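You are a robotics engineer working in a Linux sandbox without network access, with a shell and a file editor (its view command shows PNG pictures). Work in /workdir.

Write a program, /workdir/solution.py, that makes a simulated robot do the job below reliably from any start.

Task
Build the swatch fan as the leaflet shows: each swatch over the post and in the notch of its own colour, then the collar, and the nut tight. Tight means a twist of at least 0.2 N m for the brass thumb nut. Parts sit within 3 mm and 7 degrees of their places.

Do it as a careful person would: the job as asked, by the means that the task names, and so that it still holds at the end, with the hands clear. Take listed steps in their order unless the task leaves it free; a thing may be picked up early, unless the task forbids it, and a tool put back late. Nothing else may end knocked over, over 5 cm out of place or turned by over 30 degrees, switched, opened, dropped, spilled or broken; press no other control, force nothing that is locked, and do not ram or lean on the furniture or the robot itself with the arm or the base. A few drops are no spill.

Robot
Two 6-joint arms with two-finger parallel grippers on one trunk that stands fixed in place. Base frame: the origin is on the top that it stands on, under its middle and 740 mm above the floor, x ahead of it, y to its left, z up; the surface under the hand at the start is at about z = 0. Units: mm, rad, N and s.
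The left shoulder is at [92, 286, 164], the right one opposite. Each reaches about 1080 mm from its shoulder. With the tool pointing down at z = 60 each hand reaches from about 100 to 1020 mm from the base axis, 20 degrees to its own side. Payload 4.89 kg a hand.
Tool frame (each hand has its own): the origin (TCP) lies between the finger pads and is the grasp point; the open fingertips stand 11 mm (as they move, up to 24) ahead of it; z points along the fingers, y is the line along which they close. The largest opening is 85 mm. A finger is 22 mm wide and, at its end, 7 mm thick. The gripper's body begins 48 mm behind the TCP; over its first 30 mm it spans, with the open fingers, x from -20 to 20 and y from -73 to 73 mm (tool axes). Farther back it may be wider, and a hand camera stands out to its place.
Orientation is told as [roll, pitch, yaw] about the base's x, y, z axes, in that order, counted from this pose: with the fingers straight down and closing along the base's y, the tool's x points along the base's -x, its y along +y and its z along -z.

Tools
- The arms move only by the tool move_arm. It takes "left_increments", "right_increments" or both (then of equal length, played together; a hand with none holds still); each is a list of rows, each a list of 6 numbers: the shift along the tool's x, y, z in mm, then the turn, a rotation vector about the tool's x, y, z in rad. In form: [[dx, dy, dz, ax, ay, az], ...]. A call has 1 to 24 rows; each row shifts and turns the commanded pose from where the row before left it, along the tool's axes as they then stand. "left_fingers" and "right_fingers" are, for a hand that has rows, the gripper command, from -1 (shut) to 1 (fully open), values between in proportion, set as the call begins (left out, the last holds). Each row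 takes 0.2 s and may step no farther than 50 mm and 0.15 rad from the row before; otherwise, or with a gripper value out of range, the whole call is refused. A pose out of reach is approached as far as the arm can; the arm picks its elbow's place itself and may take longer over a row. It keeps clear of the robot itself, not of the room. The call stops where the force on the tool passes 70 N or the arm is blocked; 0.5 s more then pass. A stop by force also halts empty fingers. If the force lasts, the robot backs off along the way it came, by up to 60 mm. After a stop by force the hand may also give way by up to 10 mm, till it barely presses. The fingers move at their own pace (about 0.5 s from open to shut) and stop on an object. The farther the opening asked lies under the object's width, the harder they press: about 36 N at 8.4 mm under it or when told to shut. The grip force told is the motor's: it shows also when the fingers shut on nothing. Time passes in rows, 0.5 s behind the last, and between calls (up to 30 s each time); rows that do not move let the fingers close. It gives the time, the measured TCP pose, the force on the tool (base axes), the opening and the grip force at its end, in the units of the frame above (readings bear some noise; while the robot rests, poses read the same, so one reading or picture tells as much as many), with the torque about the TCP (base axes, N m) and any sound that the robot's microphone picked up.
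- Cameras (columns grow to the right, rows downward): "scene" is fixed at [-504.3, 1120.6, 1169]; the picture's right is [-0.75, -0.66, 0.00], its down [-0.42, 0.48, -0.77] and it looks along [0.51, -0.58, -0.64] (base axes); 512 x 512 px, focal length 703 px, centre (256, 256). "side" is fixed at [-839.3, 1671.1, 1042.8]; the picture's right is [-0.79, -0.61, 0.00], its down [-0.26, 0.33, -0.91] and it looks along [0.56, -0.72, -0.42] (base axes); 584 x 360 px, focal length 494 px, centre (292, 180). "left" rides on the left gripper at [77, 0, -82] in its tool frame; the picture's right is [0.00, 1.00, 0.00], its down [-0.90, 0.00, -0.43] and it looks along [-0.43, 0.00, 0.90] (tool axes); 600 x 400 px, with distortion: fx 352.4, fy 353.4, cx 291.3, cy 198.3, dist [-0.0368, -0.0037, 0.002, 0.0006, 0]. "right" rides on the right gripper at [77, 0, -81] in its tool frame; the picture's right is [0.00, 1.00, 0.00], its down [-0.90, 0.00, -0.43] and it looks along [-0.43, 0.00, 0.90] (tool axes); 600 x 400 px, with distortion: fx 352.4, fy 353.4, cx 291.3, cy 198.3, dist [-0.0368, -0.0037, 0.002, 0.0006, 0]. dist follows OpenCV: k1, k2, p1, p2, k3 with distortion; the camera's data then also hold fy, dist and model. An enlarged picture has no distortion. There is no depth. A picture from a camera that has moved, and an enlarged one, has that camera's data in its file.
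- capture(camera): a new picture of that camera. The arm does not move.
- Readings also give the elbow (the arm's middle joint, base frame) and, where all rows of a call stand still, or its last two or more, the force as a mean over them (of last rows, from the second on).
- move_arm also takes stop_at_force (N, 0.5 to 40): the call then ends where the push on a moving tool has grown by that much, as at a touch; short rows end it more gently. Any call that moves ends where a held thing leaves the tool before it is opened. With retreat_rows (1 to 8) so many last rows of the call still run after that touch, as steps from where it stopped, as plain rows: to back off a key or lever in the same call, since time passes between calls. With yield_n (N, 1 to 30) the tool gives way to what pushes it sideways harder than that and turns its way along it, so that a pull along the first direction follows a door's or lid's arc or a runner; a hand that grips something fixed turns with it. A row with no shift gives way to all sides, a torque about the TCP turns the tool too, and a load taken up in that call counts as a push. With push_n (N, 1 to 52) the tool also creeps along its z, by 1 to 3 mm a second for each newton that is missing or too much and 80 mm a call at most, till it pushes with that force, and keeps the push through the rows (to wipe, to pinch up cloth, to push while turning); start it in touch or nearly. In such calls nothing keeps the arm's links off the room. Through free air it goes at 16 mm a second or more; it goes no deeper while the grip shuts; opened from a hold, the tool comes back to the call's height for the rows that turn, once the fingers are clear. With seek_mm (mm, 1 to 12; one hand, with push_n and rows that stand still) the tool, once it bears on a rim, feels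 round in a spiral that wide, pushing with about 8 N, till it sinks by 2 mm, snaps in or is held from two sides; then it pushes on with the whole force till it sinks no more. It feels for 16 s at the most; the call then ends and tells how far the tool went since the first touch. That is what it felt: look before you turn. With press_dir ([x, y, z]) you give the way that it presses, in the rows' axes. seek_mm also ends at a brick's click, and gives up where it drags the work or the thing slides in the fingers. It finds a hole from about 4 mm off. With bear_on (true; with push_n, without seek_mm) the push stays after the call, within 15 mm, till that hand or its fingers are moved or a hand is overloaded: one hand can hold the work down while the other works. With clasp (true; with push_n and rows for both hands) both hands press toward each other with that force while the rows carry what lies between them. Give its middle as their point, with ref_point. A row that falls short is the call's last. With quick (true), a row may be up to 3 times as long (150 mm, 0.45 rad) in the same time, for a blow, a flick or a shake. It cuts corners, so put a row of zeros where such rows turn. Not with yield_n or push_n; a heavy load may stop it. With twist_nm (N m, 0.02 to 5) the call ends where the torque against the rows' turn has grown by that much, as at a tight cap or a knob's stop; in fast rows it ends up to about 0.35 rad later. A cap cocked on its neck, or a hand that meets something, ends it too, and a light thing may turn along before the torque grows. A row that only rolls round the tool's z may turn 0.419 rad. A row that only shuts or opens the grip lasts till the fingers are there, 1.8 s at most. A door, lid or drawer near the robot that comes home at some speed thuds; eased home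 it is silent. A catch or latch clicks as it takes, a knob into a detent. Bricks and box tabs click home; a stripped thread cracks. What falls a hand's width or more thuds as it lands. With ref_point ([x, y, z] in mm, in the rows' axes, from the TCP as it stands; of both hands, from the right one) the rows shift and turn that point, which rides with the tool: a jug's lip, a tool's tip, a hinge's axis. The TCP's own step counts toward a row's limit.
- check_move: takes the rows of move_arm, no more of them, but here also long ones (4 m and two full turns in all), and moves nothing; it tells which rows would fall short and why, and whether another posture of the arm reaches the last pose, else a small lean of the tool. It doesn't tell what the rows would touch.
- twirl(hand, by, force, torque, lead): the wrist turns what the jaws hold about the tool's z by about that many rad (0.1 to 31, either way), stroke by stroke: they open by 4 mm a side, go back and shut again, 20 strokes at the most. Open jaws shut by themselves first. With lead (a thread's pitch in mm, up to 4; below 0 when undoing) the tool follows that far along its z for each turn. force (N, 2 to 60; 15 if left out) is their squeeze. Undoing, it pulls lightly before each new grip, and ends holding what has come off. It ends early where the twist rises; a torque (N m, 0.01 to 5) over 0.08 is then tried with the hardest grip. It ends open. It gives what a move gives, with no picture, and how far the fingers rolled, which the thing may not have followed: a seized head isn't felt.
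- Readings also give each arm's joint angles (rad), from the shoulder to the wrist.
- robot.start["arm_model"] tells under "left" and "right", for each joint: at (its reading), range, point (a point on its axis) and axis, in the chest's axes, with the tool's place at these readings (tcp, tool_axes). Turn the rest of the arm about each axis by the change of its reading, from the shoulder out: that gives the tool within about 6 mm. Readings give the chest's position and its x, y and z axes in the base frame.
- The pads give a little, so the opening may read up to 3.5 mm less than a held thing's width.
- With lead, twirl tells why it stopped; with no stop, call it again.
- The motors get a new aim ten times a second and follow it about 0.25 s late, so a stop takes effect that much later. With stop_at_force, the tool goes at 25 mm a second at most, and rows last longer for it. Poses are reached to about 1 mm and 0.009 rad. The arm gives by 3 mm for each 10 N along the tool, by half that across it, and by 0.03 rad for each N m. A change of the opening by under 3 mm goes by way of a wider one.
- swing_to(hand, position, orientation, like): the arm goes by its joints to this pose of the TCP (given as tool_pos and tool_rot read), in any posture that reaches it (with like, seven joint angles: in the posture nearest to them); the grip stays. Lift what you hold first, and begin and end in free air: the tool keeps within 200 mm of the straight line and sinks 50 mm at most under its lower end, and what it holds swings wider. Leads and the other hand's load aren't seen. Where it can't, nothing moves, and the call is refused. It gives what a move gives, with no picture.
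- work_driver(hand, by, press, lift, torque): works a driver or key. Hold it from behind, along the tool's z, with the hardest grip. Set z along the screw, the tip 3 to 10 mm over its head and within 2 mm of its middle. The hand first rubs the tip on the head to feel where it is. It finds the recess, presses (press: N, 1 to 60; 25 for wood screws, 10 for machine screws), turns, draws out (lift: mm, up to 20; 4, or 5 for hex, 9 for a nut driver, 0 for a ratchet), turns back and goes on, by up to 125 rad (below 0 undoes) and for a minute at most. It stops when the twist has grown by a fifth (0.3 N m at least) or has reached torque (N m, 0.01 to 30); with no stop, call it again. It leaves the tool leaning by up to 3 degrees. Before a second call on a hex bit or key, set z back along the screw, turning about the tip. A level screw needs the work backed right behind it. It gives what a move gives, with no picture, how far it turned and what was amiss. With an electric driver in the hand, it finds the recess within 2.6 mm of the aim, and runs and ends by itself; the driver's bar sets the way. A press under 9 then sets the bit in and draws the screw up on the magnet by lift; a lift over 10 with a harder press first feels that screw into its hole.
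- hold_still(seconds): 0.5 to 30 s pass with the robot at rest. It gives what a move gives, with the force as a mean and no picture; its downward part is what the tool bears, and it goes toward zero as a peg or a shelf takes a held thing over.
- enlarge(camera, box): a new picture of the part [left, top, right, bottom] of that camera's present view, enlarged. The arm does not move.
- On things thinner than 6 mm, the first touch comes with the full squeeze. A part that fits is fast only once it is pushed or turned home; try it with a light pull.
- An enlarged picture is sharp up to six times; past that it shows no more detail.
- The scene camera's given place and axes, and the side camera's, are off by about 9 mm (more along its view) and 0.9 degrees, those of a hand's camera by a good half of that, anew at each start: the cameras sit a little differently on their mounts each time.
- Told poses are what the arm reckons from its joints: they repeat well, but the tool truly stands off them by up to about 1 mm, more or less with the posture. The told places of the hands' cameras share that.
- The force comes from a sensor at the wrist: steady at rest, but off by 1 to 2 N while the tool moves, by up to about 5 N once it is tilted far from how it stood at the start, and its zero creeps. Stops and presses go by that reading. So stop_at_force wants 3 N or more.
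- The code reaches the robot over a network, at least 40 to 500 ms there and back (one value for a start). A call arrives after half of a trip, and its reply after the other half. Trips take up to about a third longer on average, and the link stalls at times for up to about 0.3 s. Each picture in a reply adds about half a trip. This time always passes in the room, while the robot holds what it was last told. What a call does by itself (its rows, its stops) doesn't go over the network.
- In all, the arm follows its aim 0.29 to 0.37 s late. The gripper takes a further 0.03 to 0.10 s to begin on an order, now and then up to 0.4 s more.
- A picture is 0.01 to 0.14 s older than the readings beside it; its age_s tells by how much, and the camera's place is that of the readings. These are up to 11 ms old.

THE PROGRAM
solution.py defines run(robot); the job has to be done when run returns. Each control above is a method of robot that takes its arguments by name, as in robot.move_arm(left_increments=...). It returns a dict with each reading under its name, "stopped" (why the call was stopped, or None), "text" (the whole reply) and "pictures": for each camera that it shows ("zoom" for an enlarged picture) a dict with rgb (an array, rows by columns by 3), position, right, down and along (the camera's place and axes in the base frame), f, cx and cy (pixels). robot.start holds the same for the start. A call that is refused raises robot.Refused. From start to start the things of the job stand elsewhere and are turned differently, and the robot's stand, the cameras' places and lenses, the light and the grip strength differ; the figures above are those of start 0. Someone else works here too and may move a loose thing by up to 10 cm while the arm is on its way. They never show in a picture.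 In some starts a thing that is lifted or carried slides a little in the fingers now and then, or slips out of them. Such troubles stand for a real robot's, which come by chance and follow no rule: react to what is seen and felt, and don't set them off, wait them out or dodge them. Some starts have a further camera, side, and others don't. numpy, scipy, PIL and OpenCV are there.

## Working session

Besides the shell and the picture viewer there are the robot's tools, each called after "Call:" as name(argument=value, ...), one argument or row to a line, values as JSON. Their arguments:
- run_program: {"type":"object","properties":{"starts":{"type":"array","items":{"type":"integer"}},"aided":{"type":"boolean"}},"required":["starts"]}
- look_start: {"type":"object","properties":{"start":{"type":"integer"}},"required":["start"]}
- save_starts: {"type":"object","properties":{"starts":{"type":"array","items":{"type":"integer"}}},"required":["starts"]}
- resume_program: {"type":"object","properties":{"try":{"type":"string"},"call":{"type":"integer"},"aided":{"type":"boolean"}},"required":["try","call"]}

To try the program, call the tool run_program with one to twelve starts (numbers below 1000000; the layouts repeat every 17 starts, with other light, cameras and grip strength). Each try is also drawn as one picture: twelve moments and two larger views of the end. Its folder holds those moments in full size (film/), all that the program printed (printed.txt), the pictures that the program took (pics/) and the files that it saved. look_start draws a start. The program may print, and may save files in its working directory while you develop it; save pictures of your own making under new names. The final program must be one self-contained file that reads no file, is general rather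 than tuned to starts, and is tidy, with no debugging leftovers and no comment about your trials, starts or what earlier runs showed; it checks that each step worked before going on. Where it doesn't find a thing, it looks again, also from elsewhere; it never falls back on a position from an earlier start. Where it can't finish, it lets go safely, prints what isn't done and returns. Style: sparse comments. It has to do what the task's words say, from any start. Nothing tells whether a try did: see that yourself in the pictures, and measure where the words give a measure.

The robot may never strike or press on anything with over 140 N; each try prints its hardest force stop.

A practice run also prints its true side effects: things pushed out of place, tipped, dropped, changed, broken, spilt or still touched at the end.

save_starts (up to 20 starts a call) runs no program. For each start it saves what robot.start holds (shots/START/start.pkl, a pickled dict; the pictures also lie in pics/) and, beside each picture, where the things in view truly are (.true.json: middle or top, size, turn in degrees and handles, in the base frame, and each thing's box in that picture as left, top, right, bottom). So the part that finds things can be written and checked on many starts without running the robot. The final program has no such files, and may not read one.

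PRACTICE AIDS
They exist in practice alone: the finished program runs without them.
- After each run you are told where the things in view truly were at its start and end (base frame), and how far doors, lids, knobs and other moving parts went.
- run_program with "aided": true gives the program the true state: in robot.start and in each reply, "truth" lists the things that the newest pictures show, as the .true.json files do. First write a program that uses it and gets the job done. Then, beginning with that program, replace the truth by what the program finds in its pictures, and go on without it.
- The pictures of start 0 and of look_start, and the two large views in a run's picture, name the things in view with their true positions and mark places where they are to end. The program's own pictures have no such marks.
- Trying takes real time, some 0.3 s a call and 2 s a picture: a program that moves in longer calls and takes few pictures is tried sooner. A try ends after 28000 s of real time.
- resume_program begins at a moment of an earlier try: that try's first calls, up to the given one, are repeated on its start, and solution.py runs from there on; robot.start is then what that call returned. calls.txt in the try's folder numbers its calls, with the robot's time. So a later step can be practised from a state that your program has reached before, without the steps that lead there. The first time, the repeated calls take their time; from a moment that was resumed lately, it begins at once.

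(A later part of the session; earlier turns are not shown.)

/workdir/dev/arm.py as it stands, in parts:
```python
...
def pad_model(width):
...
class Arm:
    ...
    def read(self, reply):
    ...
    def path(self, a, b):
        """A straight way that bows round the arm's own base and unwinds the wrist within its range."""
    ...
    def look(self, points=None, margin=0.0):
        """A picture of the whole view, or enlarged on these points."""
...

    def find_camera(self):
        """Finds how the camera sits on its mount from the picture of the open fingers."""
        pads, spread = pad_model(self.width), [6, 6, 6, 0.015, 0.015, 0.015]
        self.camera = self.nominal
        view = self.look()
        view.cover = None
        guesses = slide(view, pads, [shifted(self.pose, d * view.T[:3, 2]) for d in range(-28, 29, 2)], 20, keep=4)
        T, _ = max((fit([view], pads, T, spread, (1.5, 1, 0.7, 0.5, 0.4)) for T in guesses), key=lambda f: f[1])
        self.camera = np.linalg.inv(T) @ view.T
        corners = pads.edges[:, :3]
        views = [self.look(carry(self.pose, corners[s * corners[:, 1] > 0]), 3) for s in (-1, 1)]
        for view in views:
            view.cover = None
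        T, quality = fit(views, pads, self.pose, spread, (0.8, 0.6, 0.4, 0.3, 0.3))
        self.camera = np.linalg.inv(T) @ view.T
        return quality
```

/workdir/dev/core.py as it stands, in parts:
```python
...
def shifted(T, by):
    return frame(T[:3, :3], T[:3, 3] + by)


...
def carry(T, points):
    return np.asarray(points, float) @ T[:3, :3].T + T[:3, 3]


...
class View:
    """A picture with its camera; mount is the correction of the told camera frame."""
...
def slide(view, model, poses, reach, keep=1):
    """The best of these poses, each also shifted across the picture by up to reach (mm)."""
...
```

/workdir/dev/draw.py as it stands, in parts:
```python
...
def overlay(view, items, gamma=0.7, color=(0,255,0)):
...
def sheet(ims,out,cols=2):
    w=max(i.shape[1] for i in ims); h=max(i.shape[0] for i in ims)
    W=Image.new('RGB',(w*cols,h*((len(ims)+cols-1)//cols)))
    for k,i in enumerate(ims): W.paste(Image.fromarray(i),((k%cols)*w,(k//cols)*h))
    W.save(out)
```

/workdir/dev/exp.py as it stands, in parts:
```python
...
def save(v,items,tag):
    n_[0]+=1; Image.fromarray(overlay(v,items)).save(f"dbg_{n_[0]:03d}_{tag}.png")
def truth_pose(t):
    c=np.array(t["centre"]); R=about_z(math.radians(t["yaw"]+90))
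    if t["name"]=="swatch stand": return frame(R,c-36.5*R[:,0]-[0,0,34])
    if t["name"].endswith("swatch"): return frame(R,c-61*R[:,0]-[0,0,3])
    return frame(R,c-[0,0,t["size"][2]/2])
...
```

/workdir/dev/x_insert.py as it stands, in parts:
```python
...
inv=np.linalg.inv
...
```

```bash
cd /workdir; ls runs/015_start11 runs/015_start11/film runs/015_start11/pics; cat runs/015_start11/calls.txt | cut -c1-220 | head -70
```

```text
runs/015_start11:
calls.txt
dbg_001_pick.png
dbg_002_aside.png
dbg_003_aside.png
film
film.png
pics
printed.txt
solution.py

runs/015_start11/film:
00_0s.png
01_7s.png
02_14s.png
03_27s.png
04_33s.png
05_39s.png
06_45s.png
07_53s.png
08_60s.png
09_74s.png
10_81s.png
11_85s.png

runs/015_start11/pics:
000_left.json
000_left.png
000_right.json
000_right.png
000_scene.json
000_scene.png
000_side.json
000_side.png
004_right.json
004_right.png
005_zoom.json
005_zoom.png
006_zoom.json
006_zoom.png
008_zoom.json
008_zoom.png
011_zoom.json
011_zoom.png
016_zoom.json
016_zoom.png
023_right.json
023_right.png
024_zoom.json
024_zoom.png
1 3.9 s move_arm
2 6.8 s move_arm
3 6.8 s capture
4 7.2 s enlarge
5 7.4 s enlarge
6 9.7 s move_arm
7 9.8 s enlarge
8 13.9 s move_arm
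9 14.0 s enlarge
10 15.9 s move_arm
11 21.4 s move_arm
12 22.3 s move_arm
13 22.4 s enlarge
14 23.8 s move_arm
15 25.5 s move_arm
16 26.9 s move_arm
17 28.2 s move_arm
18 31.3 s move_arm
19 31.4 s capture
20 31.5 s enlarge
21 33.3 s move_arm
22 34.2 s move_arm
23 36.5 s move_arm
24 39.5 s move_arm
25 41.8 s move_arm
26 43.2 s move_arm
27 45.5 s move_arm
28 46.7 s move_arm
29 49.0 s move_arm
30 50.4 s move_arm
31 52.7 s move_arm
32 53.9 s move_arm
33 56.2 s move_arm
34 57.4 s move_arm
35 59.7 s move_arm
36 61.0 s move_arm
37 63.3 s move_arm
38 64.7 s move_arm
39 67.0 s move_arm
40 68.2 s move_arm
41 70.5 s move_arm
42 71.7 s move_arm
43 74.0 s move_arm
44 75.1 s move_arm
45 77.4 s move_arm
46 78.8 s move_arm
47 81.0 s move_arm
48 82.5 s move_arm
49 84.8 s move_arm
```

```bash
cd /workdir; cat dev/sheet.py; python dev/sheet.py /tmp/s.png 3 runs/015_start11/film/0[3-8]*.png runs/015_start11/film/11*.png runs/015_start11/pics/023_right.png runs/015_start11/pics/024_zoom.png; python -c "
from PIL import Image; print(Image.open('/tmp/s.png').size, Image.open('runs/015_start11/film/11_85s.png').size)"
```

```text
import sys
from PIL import Image
out, cols, *fs = sys.argv[1:]
cols=int(cols)
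ims=[Image.open(f).convert('RGB') for f in fs]
w=max(i.width for i in ims); h=max(i.height for i in ims)
W=Image.new('RGB',(w*cols,h*((len(ims)+cols-1)//cols)))
for k,i in enumerate(ims): W.paste(i,((k%cols)*w,(k//cols)*h))
W.save(out)
(1920, 1200) (640, 400)
```

View /tmp/s.png

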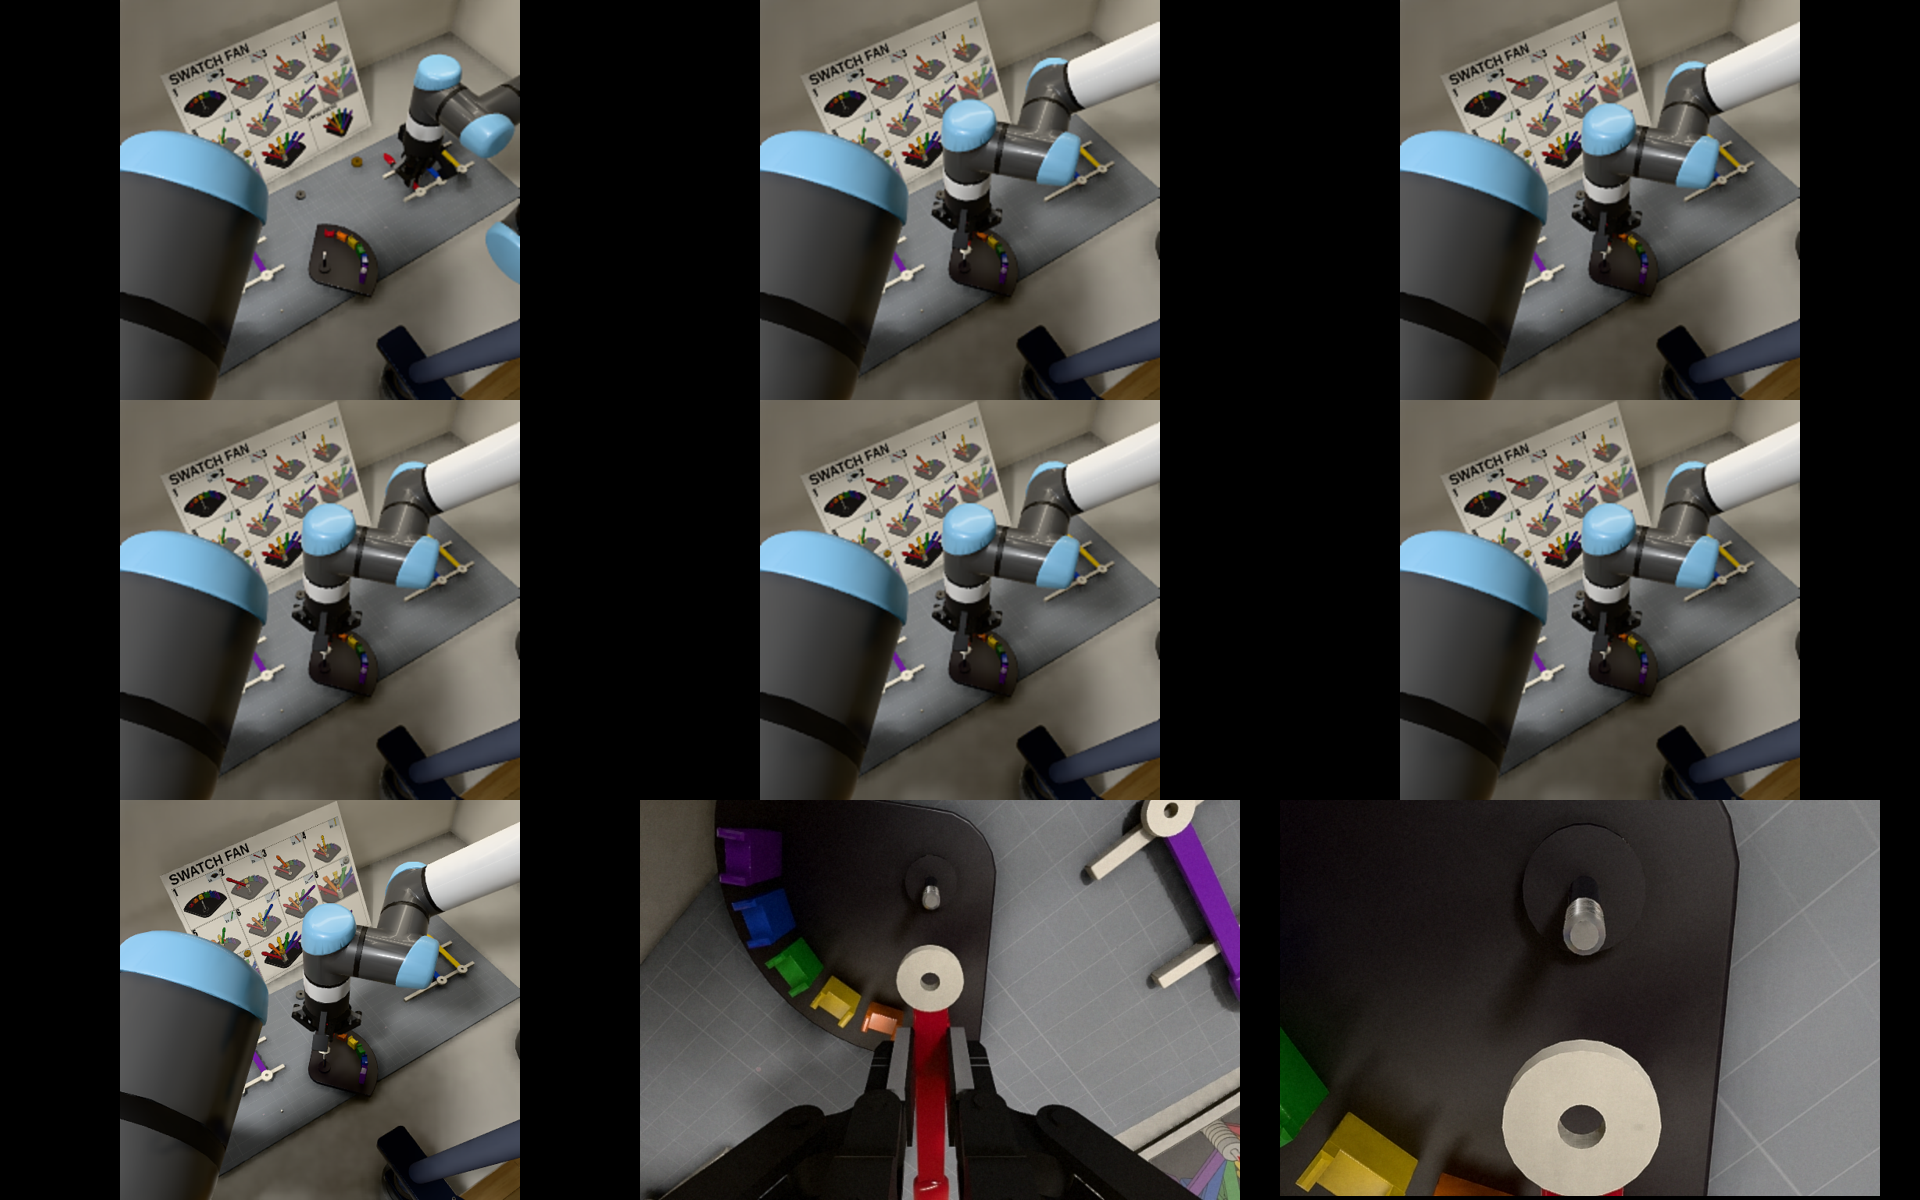

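```bash
cd /workdir; cp solution.py dev/x_seq.py; cat > solution.py <<'EOF'
import numpy as np
from PIL import Image
def run(robot):
    s=robot.start
    print({k:s[k] for k in s if k.startswith("right_")}, s.get("text"))
    for i in range(14):
        r=robot.enlarge(camera="right",box=[216,130,366,230])
        Image.fromarray(r["pictures"]["zoom"]["rgb"]).save(f"z{i:02d}.png")
        r=robot.move_arm(right_increments=[[0,0,0.8,0,0,0]]+[[0]*6]*2)
        print(i,r["right_tool_pos"],r["right_force"],r["right_moment"],r["right_width"],r["right_gripper_force"])
EOF
```

```text
(no output)
```

Call:
resume_program(
  try="015_start11",
  call=23,
  aided=true,
)

```text
start 11: the program ran to its end; ended at 59 s after 28 calls; force stops 0; side effects: fan red is still touched; picture: runs/016_start11/film.png
truly, at the start (base frame, mm): swatch stand middle [267.0, -37.0, 40.0], turned -180.0 degrees; red swatch middle [374.0, -277.0, 18.0], turned -90.0 degrees; orange swatch middle [372.0, 163.0, 18.0], turned -90.0 degrees; yellow swatch middle [375.0, -397.0, 18.0], turned -90.0 degrees; green swatch middle [372.0, 223.0, 18.0], turned -90.0 degrees; blue swatch middle [375.0, -337.0, 18.0], turned -90.0 degrees; purple swatch middle [373.0, 103.0, 18.0], turned -90.0 degrees; steel collar middle [450.0, -55.0, 10.0], turned 180.0 degrees; brass thumb nut middle [460.0, -211.0, 13.0], turned -106.0 degrees; swatch fan leaflet middle [624.0, -97.0, 133.0], turned -85.0 degrees; grey work board middle [342.0, -87.0, 8.0], turned -90.0 degrees
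truly, at the end (base frame, mm): swatch stand middle [267.0, -37.0, 40.0], turned -180.0 degrees; red swatch middle [315.0, -41.0, 44.0], turned -130.0 degrees; orange swatch middle [372.0, 163.0, 18.0], turned -90.0 degrees; yellow swatch middle [375.0, -397.0, 18.0], turned -90.0 degrees; green swatch middle [372.0, 223.0, 18.0], turned -90.0 degrees; blue swatch middle [375.0, -337.0, 18.0], turned -90.0 degrees; purple swatch middle [373.0, 103.0, 18.0], turned -90.0 degrees; steel collar middle [450.0, -55.0, 10.0], turned 180.0 degrees; brass thumb nut middle [460.0, -211.0, 13.0], turned -106.0 degrees; grey work board middle [342.0, -87.0, 8.0], turned -90.0 degrees; folded purple t-shirt middle [272.0, 708.0, 29.0], turned -89.0 degrees; folded purple t-shirt middle [279.0, 711.0, 9.0], turned -91.0 degrees; swatch fan leaflet middle [624.0, -97.0, 133.0], turned -85.0 degrees
{'right_tool_pos': [290.5, -20.0, 99.2], 'right_tool_rot': [0.002, -0.012, -0.696], 'right_force': [0.1, -0.3, 0.1], 'right_moment': [0.04, 0.01, -0.02], 'right_width': 0.0, 'right_gripper_force': 25.9, 'right_joint angles': [0.761, 0.087, 0.0, 2.162, 2.253, 1.583, 1.457], 'right_elbow': [82.0, -388.9, 587.0]} t: 36.5
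left_tool_pos: [399.8, 599.4, 219.6]
left_tool_rot: [0.0, 0.002, 0.499]
left_force: [-0.2, 0.1, 0.5]
left_moment: [-0.04, -0.03, 0.01]
left_width: 85.3
left_gripper_force: 0.1
left_joint angles: [-0.841, -0.274, 0.0, 2.133, 1.857, 1.573, -0.342]
left_elbow: [-12.0, 329.1, 572.9]
right_tool_pos: [290.5, -20.0, 99.2]
right_tool_rot: [0.002, -0.012, -0.696]
right_force: [0.1, -0.3, 0.1]
right_moment: [0.04, 0.01, -0.02]
right_width: 0.0
right_gripper_force: 25.9
right_joint angles: [0.761, 0.087, 0.0, 2.162, 2.253, 1.583, 1.457]
right_elbow: [82.0, -388.9, 587.0]
right joints allow a turn about the tool's z of: [1.571, -4.363]
chest position: [-0.0, 0.0, 164.0]
chest axes: [[1.0, 0.0, 0.0], [0.0, 1.0, 0.0], [0.0, 0.0, 1.0]]
0 [290.5, -20.0, 99.2] [0.1, -0.2, 0.3] [0.01, 0.01, -0.02] 0.0 25.7
1 [290.4, -19.9, 98.2] [-0.1, -0.1, 0.5] [0.01, -0.03, -0.01] 0.0 26.0
2 [290.4, -19.9, 97.0] [0.1, 0.0, 0.4] [0.0, -0.01, 0.01] 0.0 25.5
3 [290.4, -19.7, 96.2] [0.1, -0.1, 0.2] [0.01, 0.0, 0.02] 0.0 26.2
4 [290.4, -19.8, 94.9] [-0.2, 0.4, 0.4] [-0.05, -0.03, 0.01] 0.0 25.7
5 [290.3, -19.8, 94.9] [-0.2, 0.0, 0.5] [-0.01, -0.05, 0.01] 0.0 25.6
6 [290.2, -19.8, 93.9] [-0.2, 0.4, 0.3] [-0.05, -0.05, 0.02] 0.0 25.3
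7 [290.4, -19.9, 93.0] [0.2, 0.3, 0.3] [-0.03, 0.0, 0.01] 0.0 26.2
8 [290.5, -19.9, 92.6] [0.3, 0.2, 2.3] [-0.03, 0.0, 0.01] 0.0 22.0
9 [290.5, -19.9, 92.6] [0.2, -0.3, 3.5] [0.02, 0.01, 0.0] 0.0 22.1
10 [290.6, -19.8, 92.6] [-0.3, -0.8, 6.1] [0.02, 0.06, 0.02] 0.0 22.1
11 [290.6, -19.8, 92.5] [-0.7, -1.3, 8.7] [-0.01, 0.11, 0.01] 0.0 21.7
12 [290.6, -19.8, 92.5] [-0.9, -1.2, 8.6] [-0.03, 0.06, 0.02] 0.0 21.4
13 [290.7, -19.8, 92.5] [-1.4, -1.9, 11.5] [-0.03, 0.1, 0.03] 0.0 22.2
```

```bash
cd /workdir; python dev/sheet.py /tmp/s.png 3 runs/016_start11/z0[0479].png runs/016_start11/z13.png runs/016_start11/film/11*.png; cat > solution.py <<'EOF'
def run(robot):
    s=robot.start
    print(s.get("stopped")); print(s.get("text")); print(s.keys())
EOF
```

```text
(no output)
```

View /tmp/s.png

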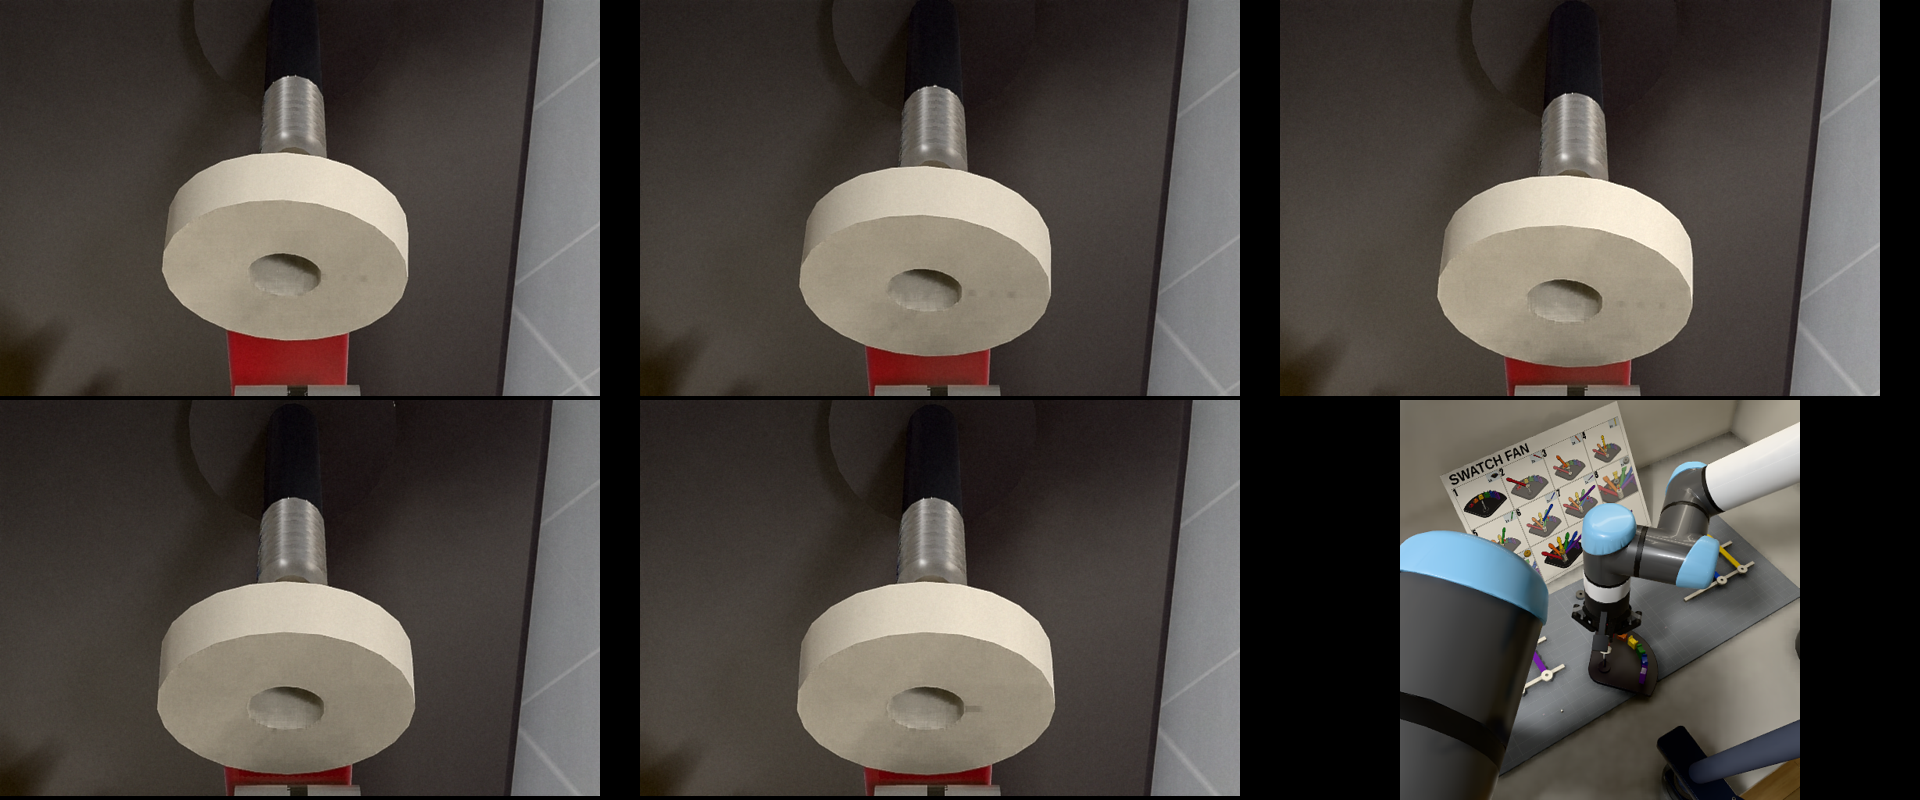

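Call:
resume_program(
  try="015_start11",
  call=22,
  aided=true,
)

```text
start 11: the program ran to its end; ended at 34 s after 0 calls; force stops 0; side effects: none; picture: runs/017_start11/film.png
truly, at the start (base frame, mm): swatch stand middle [267.0, -37.0, 40.0], turned -180.0 degrees; red swatch middle [374.0, -277.0, 18.0], turned -90.0 degrees; orange swatch middle [372.0, 163.0, 18.0], turned -90.0 degrees; yellow swatch middle [375.0, -397.0, 18.0], turned -90.0 degrees; green swatch middle [372.0, 223.0, 18.0], turned -90.0 degrees; blue swatch middle [375.0, -337.0, 18.0], turned -90.0 degrees; purple swatch middle [373.0, 103.0, 18.0], turned -90.0 degrees; steel collar middle [450.0, -55.0, 10.0], turned 180.0 degrees; brass thumb nut middle [460.0, -211.0, 13.0], turned -106.0 degrees; swatch fan leaflet middle [624.0, -97.0, 133.0], turned -85.0 degrees; grey work board middle [342.0, -87.0, 8.0], turned -90.0 degrees
truly, at the end (base frame, mm): swatch stand middle [267.0, -37.0, 40.0], turned -180.0 degrees; red swatch middle [314.0, -41.0, 44.0], turned -131.0 degrees; orange swatch middle [372.0, 163.0, 18.0], turned -90.0 degrees; yellow swatch middle [375.0, -397.0, 18.0], turned -90.0 degrees; green swatch middle [372.0, 223.0, 18.0], turned -90.0 degrees; blue swatch middle [375.0, -337.0, 18.0], turned -90.0 degrees; purple swatch middle [373.0, 103.0, 18.0], turned -90.0 degrees; steel collar middle [450.0, -55.0, 10.0], turned 180.0 degrees; brass thumb nut middle [460.0, -211.0, 13.0], turned -106.0 degrees; grey work board middle [342.0, -87.0, 8.0], turned -90.0 degrees; folded purple t-shirt middle [272.0, 708.0, 29.0], turned -89.0 degrees; folded purple t-shirt middle [279.0, 711.0, 9.0], turned -91.0 degrees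; swatch fan leaflet middle [624.0, -97.0, 133.0], turned -85.0 degrees
stopped in row 2 (right hand): the held thing left the tool; the commanded pose is now the measured one
t: 34.2
left_tool_pos: [399.8, 599.4, 219.6]
left_tool_rot: [0.0, 0.002, 0.499]
left_force: [-0.3, -0.1, 0.2]
left_moment: [0.01, -0.03, 0.0]
left_width: 85.3
left_gripper_force: 0.1
left_joint angles: [-0.841, -0.274, 0.0, 2.133, 1.857, 1.573, -0.342]
left_elbow: [-12.0, 329.1, 572.9]
right_tool_pos: [290.5, -20.0, 100.3]
right_tool_rot: [0.002, -0.012, -0.696]
right_force: [0.3, -0.1, 0.1]
right_moment: [0.03, 0.02, 0.0]
right_width: 0.0
right_gripper_force: 25.9
right_joint angles: [0.761, 0.086, 0.0, 2.162, 2.25, 1.583, 1.457]
right_elbow: [82.0, -389.9, 587.0]
right joints allow a turn about the tool's z of: [1.571, -4.363]
chest position: [-0.0, 0.0, 164.0]
chest axes: [[1.0, 0.0, 0.0], [0.0, 1.0, 0.0], [0.0, 0.0, 1.0]]
stopped in row 2 (right hand): the held thing left the tool; the commanded pose is now the measured one
dict_keys(['stopped', 'text', 't', 'left_tool_pos', 'left_tool_rot', 'left_force', 'left_moment', 'left_width', 'left_gripper_force', 'left_joint angles', 'left_elbow', 'right_tool_pos', 'right_tool_rot', 'right_force', 'right_moment', 'right_width', 'right_gripper_force', 'right_joint angles', 'right_elbow', "right joints allow a turn about the tool's z of", 'chest position', 'chest axes', 'stopped in row 2 (right hand)', 'truth', 'pictures', 'arm_model'])
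```

```bash
cd /workdir
sed -e 's/\[:20\]/[:60]/' dev/x_seq.py > solution.py
```

```text
(no output)
```

Call:
run_program(
  starts=[5],
  aided=true,
)

```text
start 5: the program ran to its end; ended at 91 s after 48 calls; force stops 0; side effects: fan stand is still touched; picture: runs/018_start5/film.png
truly, at the start (base frame, mm): swatch stand middle [327.0, 49.0, 40.0], turned -6.0 degrees; red swatch middle [399.0, -220.0, 18.0], turned -90.0 degrees; orange swatch middle [399.0, 220.0, 18.0], turned -90.0 degrees; yellow swatch middle [399.0, -340.0, 18.0], turned -90.0 degrees; green swatch middle [399.0, 280.0, 18.0], turned -90.0 degrees; blue swatch middle [399.0, -280.0, 18.0], turned -90.0 degrees; purple swatch middle [399.0, 160.0, 18.0], turned -90.0 degrees; steel collar middle [458.0, 51.0, 10.0], turned 171.0 degrees; brass thumb nut middle [140.0, -57.0, 7.0], turned 131.0 degrees; grey work board middle [368.0, -30.0, 8.0], turned -90.0 degrees; swatch fan leaflet middle [635.0, 5.0, 133.0], turned -89.0 degrees
truly, at the end (base frame, mm): swatch stand middle [309.0, -1.0, 40.0], turned -4.0 degrees; red swatch middle [399.0, -220.0, 18.0], turned -90.0 degrees; orange swatch middle [399.0, 220.0, 18.0], turned -90.0 degrees; yellow swatch middle [399.0, -340.0, 18.0], turned -90.0 degrees; green swatch middle [399.0, 280.0, 18.0], turned -90.0 degrees; blue swatch middle [399.0, -280.0, 18.0], turned -90.0 degrees; purple swatch middle [399.0, 160.0, 18.0], turned -90.0 degrees; steel collar middle [458.0, 51.0, 10.0], turned 171.0 degrees; brass thumb nut middle [140.0, -57.0, 7.0], turned 131.0 degrees; grey work board middle [368.0, -30.0, 8.0], turned -90.0 degrees; folded purple t-shirt middle [272.0, 758.0, 29.0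], turned -89.0 degrees; folded purple t-shirt middle [279.0, 761.0, 9.0], turned -91.0 degrees; swatch fan leaflet middle [635.0, 5.0, 133.0], turned -89.0 degrees
 -219.19   43.42] w 0.0 F [ 0.4 -0.2  0.7] M [0.03 0.05 0.  ] None
 held aside [-4.11 -3.33 -3.09] [-0.24 -1.98 -0.07] 0.21 0.0
 stand moved [-0.06 -0.31  0.  ] [-0.    0.   -0.54] 0.16 post [-0.17  0.13 -0.  ] 0.09
    over [ 0.34 -0.49 71.01] F [-0.06 -0.36 -0.4 ] 
    to 47 [-0.68  0.2  46.51] F [ 0.27  0.29 -0.1 ] 
    to 22.0 [-0.59 -0.42 27.11] F [0.27 0.43 1.2 ] stopped in row 12 (right hand): the force on the tool change
    wiggle [-0.28 -0.55 27.07] F [1.52 1.18 3.  ] 
    to 22.0 [-0.3  -0.55 27.11] F [-0.02  0.56  0.8 ] stopped in row 3 (right hand): the force on the tool changed
    wiggle [-1.39  0.33 27.21] F [-0.62  1.53  2.5 ] 
    to 22.0 [-0.67 -0.21 27.01] F [0.14 0.   0.4 ] stopped in row 3 (right hand): the force on the tool changed
    wiggle [-0.92 -1.07 27.31] F [-0.58  0.54  2.7 ] 
    to 22.0 [-0.92 -0.93 27.31] F [ 0.15 -0.14  0.9 ] stopped in row 3 (right hand): the force on the tool changed
    wiggle [-0.65 -0.78 27.31] F [-0.02  0.7   3.3 ] 
    to 22.0 [-0.65 -0.78 27.31] F [0.14 0.   0.9 ] stopped in row 3 (right hand): the force on the tool changed
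    wiggle [-0.99 -0.5  27.08] F [-1.36  0.44  3.  ] 
    to 22.0 [-0.94 -0.48 27.01] F [-0.12 -0.57  0.6 ] stopped in row 3 (right hand): the force on the tool changed
    wiggle [-0.85 -1.02 27.01] F [ 0.05 -1.42  2.7 ] 
    to 22.0 [-0.92 -1.04 27.01] F [-0.15  0.14  1.1 ] stopped in row 3 (right hand): the force on the tool changed
    wiggle [-0.55  0.03 26.94] F [1.12 0.32 2.8 ] 
    to 22.0 [-0.46  0.03 27.01] F [-0.35 -0.23  0.6 ] stopped in row 3 (right hand): the force on the tool changed
    wiggle [-0.88 -0.12 27.01] F [-0.16  0.42  2.7 ] 
    to 22.0 [-0.88 -0.12 27.01] F [-0.34 -0.37  1.1 ] stopped in row 3 (right hand): the force on the tool changed
    wiggle [-0.8  -0.53 27.01] F [-0.02 -1.49  3.2 ] 
    to 22.0 [-0.72 -0.54 27.01] F [-0.19 -0.5  -0.  ] stopped in row 3 (right hand): the force on the tool changed
    wiggle [-0.49  0.24 26.94] F [ 1.35 -0.02  2.6 ] 
    to 22.0 [-0.47  0.32 27.01] F [-0.47 -0.65  0.8 ] stopped in row 3 (right hand): the force on the tool changed
    wiggle [-0.75  0.17 27.01] F [0.33 0.65 3.  ] 
    to 22.0 [-0.75  0.17 27.01] F [0.35 0.08 0.8 ] stopped in row 3 (right hand): the force on the tool changed
    wiggle [-0.73 -0.31 27.01] F [ 0.61 -1.25  2.8 ] 
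    to 22.0 [-0.73 -0.26 27.01] F [ 0.08 -0.35  1.  ] stopped in row 3 (right hand): the force on the tool changed
    wiggle [-0.85  0.94 27.11] F [0.12 0.71 3.  ] 
STUCK
```

```bash
cd /workdir; head -8 runs/018_start5/printed.txt; python dev/sheet.py /tmp/s.png 2 runs/018_start5/dbg_00*.png runs/018_start5/film/03*.png
```

```text
cam 0.7684690185775191
stand [323.22  13.53  11.46] [ 0.02 -0.04 83.5 ] 0.3651899371917049
===== red [ 338.41 -219.33   20.37] [ 0.06 -0.22 -0.27] 0.6354476502493495
shut t 25.5 [ 368.22 -219.19   43.42] w 0.0 F [ 0.4 -0.2  0.7] M [0.03 0.05 0.  ] None
 held aside [-4.11 -3.33 -3.09] [-0.24 -1.98 -0.07] 0.21 0.0
 stand moved [-0.06 -0.31  0.  ] [-0.    0.   -0.54] 0.16 post [-0.17  0.13 -0.  ] 0.09
    over [ 0.34 -0.49 71.01] F [-0.06 -0.36 -0.4 ] 
    to 47 [-0.68  0.2  46.51] F [ 0.27  0.29 -0.1 ] 
```

View /tmp/s.png

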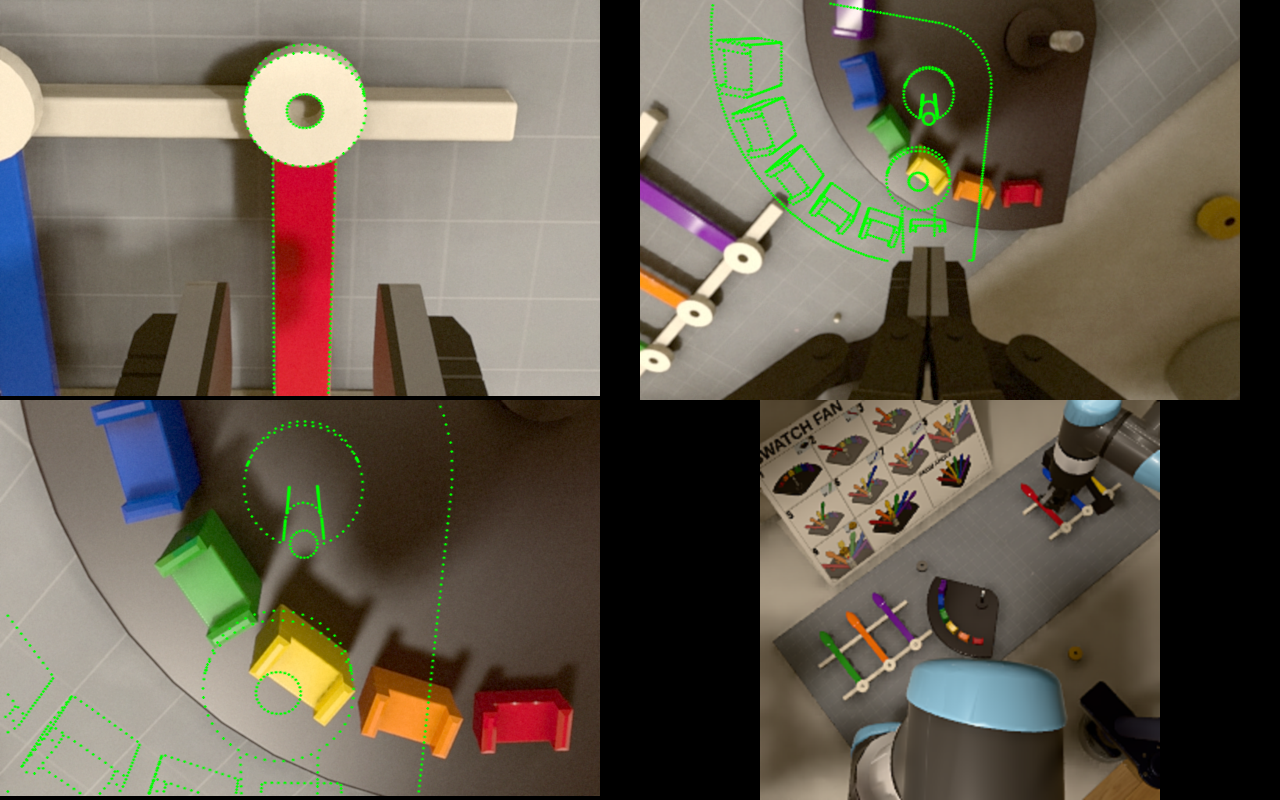

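```bash
cd /workdir; ls runs/018_start5/pics; cat dev/base.py | head -50; cat dev/t_cal.py
```

```text
000_left.json
000_left.png
000_right.json
000_right.png
000_scene.json
000_scene.png
000_side.json
000_side.png
004_right.json
004_right.png
005_zoom.json
005_zoom.png
006_zoom.json
006_zoom.png
008_zoom.json
008_zoom.png
011_zoom.json
011_zoom.png
015_zoom.json
015_zoom.png
023_right.json
023_right.png
024_zoom.json
024_zoom.png
import math
import numpy as np
import cv2
from scipy.spatial.transform import Rotation as Rot

R0 = np.diag([-1.0, 1.0, -1.0])

def rot_of(rpy):
    return Rot.from_euler("xyz", rpy).as_matrix() @ R0

def rpy_of(R):
    return Rot.from_matrix(R @ R0).as_euler("xyz")

def rows_between(p0, Ra, p1, Rb, step=45.0, turn=0.14):
    rv = Rot.from_matrix(Ra.T @ Rb).as_rotvec()
    n = max(1, int(math.ceil(np.linalg.norm(p1 - p0) / step)), int(math.ceil(np.linalg.norm(rv) / turn)))
    rows, R = [], Ra
    dR = Rot.from_rotvec(rv / n).as_matrix()
    for _ in range(n):
        rows.append([float(v) for v in np.r_[R.T @ (p1 - p0) / n, rv / n]])
        R = R @ dR
    return rows

class Bot:
    def __init__(self, robot):
        self.r = robot
        self.last = robot.start
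    def pose(self, h):
        return np.array(self.last[h + "_tool_pos"], float), rot_of(self.last[h + "_tool_rot"])
    def go(self, h, p, R, **kw):
        p0, Ra = self.pose(h)
        rows = rows_between(p0, Ra, np.array(p, float), R)
        while rows:
            self.last = self.r.move_arm(**{h + "_increments": rows[:24]}, **kw)
            rows = rows[24:]
        return self.last

def project(pic, P):
    d = np.asarray(P, float) - pic["position"]
    z = d @ pic["along"]
    return np.array([pic["cx"] + pic["f"] * (d @ pic["right"]) / z, pic["cy"] + pic.get("fy", pic["f"]) * (d @ pic["down"]) / z])
CAM = np.array([77, 0, -82.0]); ALONG = np.array([-0.43, 0, 0.903])
def view_pose(target, dist, R):
    return np.asarray(target, float) - R @ (CAM + dist * ALONG)
def zoom(robot, h, u, v, k):
    w, hh = 300 / k, 200 / k
    u = min(max(u, w), 600 - w); v = min(max(v, hh), 400 - hh)
    return robot.enlarge(camera=h, box=[int(u - w), int(v - hh), int(u + w), int(v + hh)])["pictures"]["zoom"]
import sys,pickle; sys.path.insert(0,'dev')
for f in ("core","arm","parts","draw"): exec(open(f"/workdir/dev/{f}.py").read())
import time
np.set_printoptions(precision=3,suppress=True,linewidth=160)
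SW=swatch_model()
for s,side,hub,yaw in ((10,'left',(338,210,15),0),(13,'right',(332,-276,15),-2),(10,'right',(337,-169,15),0),(13,'left',(342,104,15),-2)):
    A=pickle.load(open(f'runs/006_start{s}/views.pkl','rb'))
    V=[View(v) for v in A if v['side']==side and v['tag'] in('swatch',)]
    T,mount,fs=pickle.load(open(f'dev/cal2_{s}_{side}.pkl','rb'))
    T0=frame(about_z(np.radians(yaw)),hub); seen=[]; t=time.time()
    for v in V:
        c=slide(v,SW,[shifted(T0,unit(T0[:3,3]-v.eye)*d) for d in range(-18,19,6)],15)[0]
        T,q=fit([v],SW,c,[5,5,10,.03,.03,.05]); seen.append(T); print('  ',T[:3,3],round(q,2))
    m,poses,sc=adjust_mount(V,[(SW,seen)],np.eye(4))
    print(s,side,m[:3,3],np.degrees(rotvec(m[:3,:3])),poses[0][:3,3],sc,time.time()-t); print('   ref',mount[:3,3],np.degrees(rotvec(mount[:3,:3])))
def nut(p): return Model().solid(ring(p['r'],13-p['h'],12,math.pi/12),ring(p['r'],13,12,math.pi/12)).circle(p['hole'],13)
import paramfit as pf
A=pickle.load(open(f'runs/006_start13/views.pkl','rb')); T,mount,fs=pickle.load(open(f'dev/cal2_13_right.pkl','rb'))
V=[v for v in A if v['tag']=='nut']; vs=[View(v,mount) for v in V]; N=nut_model()
c=[frame(turn([t*math.cos(a),t*math.sin(a),0])@about_z(p),[206,-251,11])@frame(pos=[0,0,-6.5]) for t in (0.35,0.7) for a in np.arange(12)*math.pi/6 for p in (0,.17,.35)]
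c=slide(vs[1],N,c,8)[0]; T,q=fit(vs,N,c,[3,3,3,.2,.2,.2]); print(T,q,np.degrees(np.arccos(T[2,2])))
pf.Model=Model; Model.edge=pf.edge
pf.paramfit(V,nut,dict(r=13.2,h=8,hole=3.2),T,mount,(1,.6,.4,.3,.3),fs=fs-1,fspread=1e-6,mspread=0.01)
```

```bash
cd /workdir; cat runs/018_start5/pics/005_zoom.json; cat > dev/off.py <<'EOF'
import json,pickle
for f in ("core","arm","parts","draw"): exec(open(f"/workdir/dev/{f}.py").read())
np.set_printoptions(precision=2, suppress=True, linewidth=160)
def load(path):
    d=json.load(open(path[:-4]+".json")); d["rgb"]=np.array(Image.open(path).convert("RGB")); return d
EOF
cat > /tmp/t.py <<'EOF'
exec(open("/workdir/dev/off.py").read())
ims=[]
for run in ("018_start5","015_start11"):
    P=[load(f"/workdir/runs/{run}/pics/{n}.png") for n in ("004_right","005_zoom","006_zoom")]
    S=pickle.load(open(f"/workdir/shots/{run.split('start')[1]}/start.pkl","rb"))
    class R: start=S
    a=Arm(R,"right"); pads=pad_model(85.1)
    V=[View(p) for p in P]; pose=V[0].told@np.linalg.inv(a.nominal)
    view=V[0]; spread=[6, 6, 6, 0.015, 0.015, 0.015]
    guesses = slide(view, pads, [shifted(pose, d * view.T[:3, 2]) for d in range(-28, 29, 2)], 20, keep=4)
    for T in guesses:
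        T1,q=fit([view], pads, T, spread, (1.5, 1, 0.7, 0.5, 0.4))
        T2,q2=fit(V[1:], pads, T1, spread, (0.8, 0.6, 0.4, 0.3, 0.3))
        f=lambda T:(np.linalg.inv(a.nominal)@np.linalg.inv(T)@view.T)[:3,3]
        print(f(T),f(T1),round(q,2),f(T2),round(q2,2))
    ims+=[overlay(v,[(pads,T2)]) for v in V[1:]]
sheet(ims,"/tmp/s.png")
EOF
python /tmp/t.py
```

```text
{"position": [263.1, -136.1, 332.7], "right": [-0.4793, 0.8776, -0.0014], "down": [0.7922, 0.4334, 0.4295], "along": [0.3776, 0.2047, -0.9031], "f": 865.7, "cx": 705.4, "cy": -116.9, "age_s": 0.067}[ 1.21 -1.81 -6.  ] [ 0.63 -1.69 -6.16] 0.64 [ 0.37 -2.06 -6.27] 0.95
[ 1.23 -1.84 -8.  ] [ 0.64 -1.69 -6.16] 0.64 [ 0.37 -2.06 -6.27] 0.95
[ 1.19 -2.37 -4.  ] [ 0.62 -1.69 -6.15] 0.63 [ 0.37 -2.06 -6.27] 0.94
[  1.26  -0.63 -10.  ] [  1.12   0.14 -10.43] 0.68 [  0.49  -0.11 -10.54] 0.77
[-0.    5.44 -6.  ] [ 0.22  5.65 -5.51] 0.88 [ 0.27  5.45 -5.73] 0.98
[-0.    4.74 -4.  ] [ 0.21  5.64 -5.51] 0.88 [ 0.27  5.45 -5.73] 0.98
[-0.    3.49 -2.  ] [ 0.21  5.63 -5.5 ] 0.88 [ 0.27  5.45 -5.73] 0.98
[ 0.62  6.15 -8.  ] [ 0.23  5.65 -5.52] 0.88 [ 0.27  5.45 -5.73] 0.98
```

View /tmp/s.png

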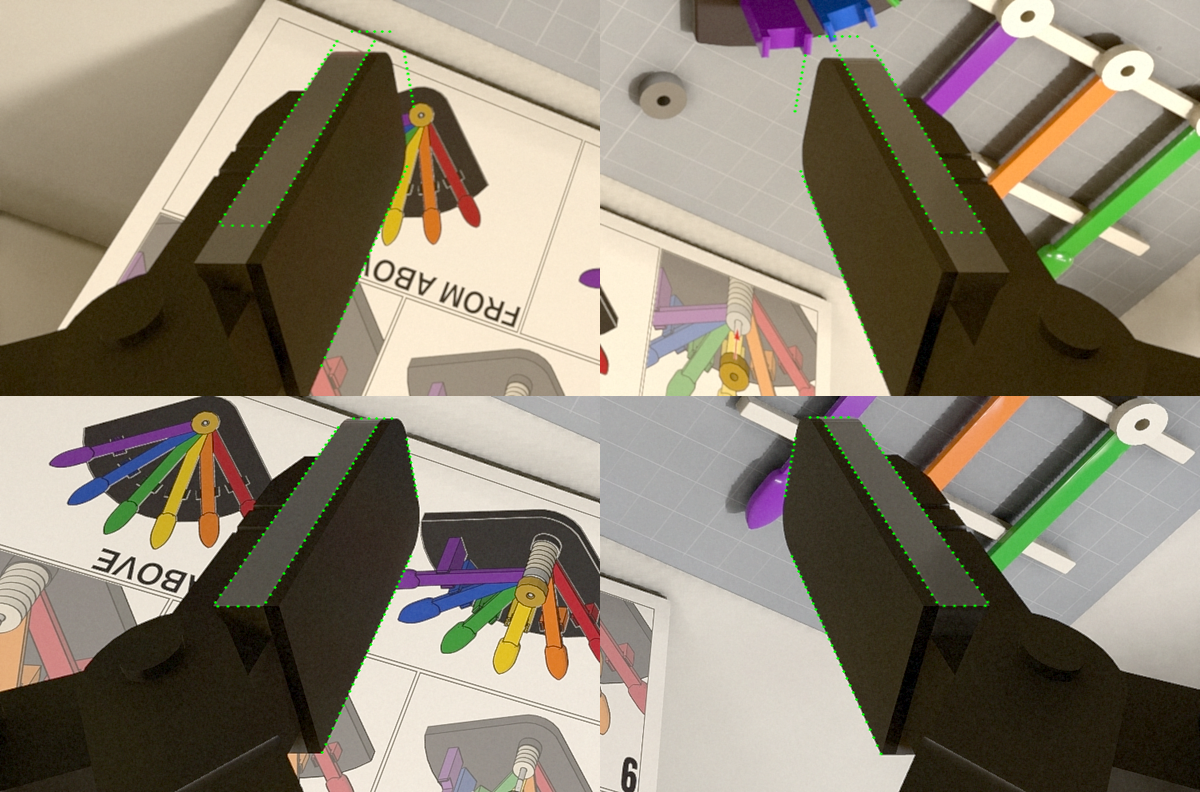

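```bash
cd /workdir; python - <<'EOF'
s=open('dev/arm.py').read()
i=s.index('    def find_camera')
s=s[:i]+'''    def find_camera(self):
        """Finds how the camera sits on its mount from pictures of the open fingers; tells how well they fit."""
        pads, spread = pad_model(self.width), [6, 6, 6, 0.015, 0.015, 0.015]
        self.camera = self.nominal
        wide = self.look()
        wide.cover = None
        guesses = slide(wide, pads, [shifted(self.pose, d * wide.T[:3, 2]) for d in range(-28, 29, 2)], 20, keep=8)
        guesses = [fit([wide], pads, T, spread, (1.5, 1, 0.7, 0.5, 0.4))[0] for T in guesses]
        corners = pads.edges[:, :3]
        views = [self.look(carry(guesses[0], corners[s * corners[:, 1] > 0]), 6) for s in (-1, 1)]
        for view in views:
            view.cover = None
        T, quality = max((fit(views, pads, T, spread, (0.8, 0.6, 0.4, 0.3, 0.3)) for T in guesses), key=lambda f: f[1])
        self.camera = np.linalg.inv(T) @ view.T
        return quality
'''
open('dev/arm.py','w').write(s)
s=open('dev/x_seq.py').read()
s=s.replace('[:20]','[:60]')
s=s.replace('''def run(robot):
    truth={t["name"]:truth_pose(t) for t in robot.start["truth"]}
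''','''class Spy:
    def __init__(s,r): s.r=r; s.start=r.start; s.truth={t["name"]:truth_pose(t) for t in r.start["truth"]}
    def __getattr__(s,n):
        def f(**k):
            o=getattr(s.r,n)(**k)
            if n in("capture","enlarge"): s.truth.update({t["name"]:truth_pose(t) for t in o.get("truth",[])})
            return o
        return f
def run(robot):
    robot=Spy(robot); truth=robot.truth
''')
open('dev/x_seq.py','w').write(s)
EOF
cp dev/x_seq.py solution.py
```

```text
(no output)
```

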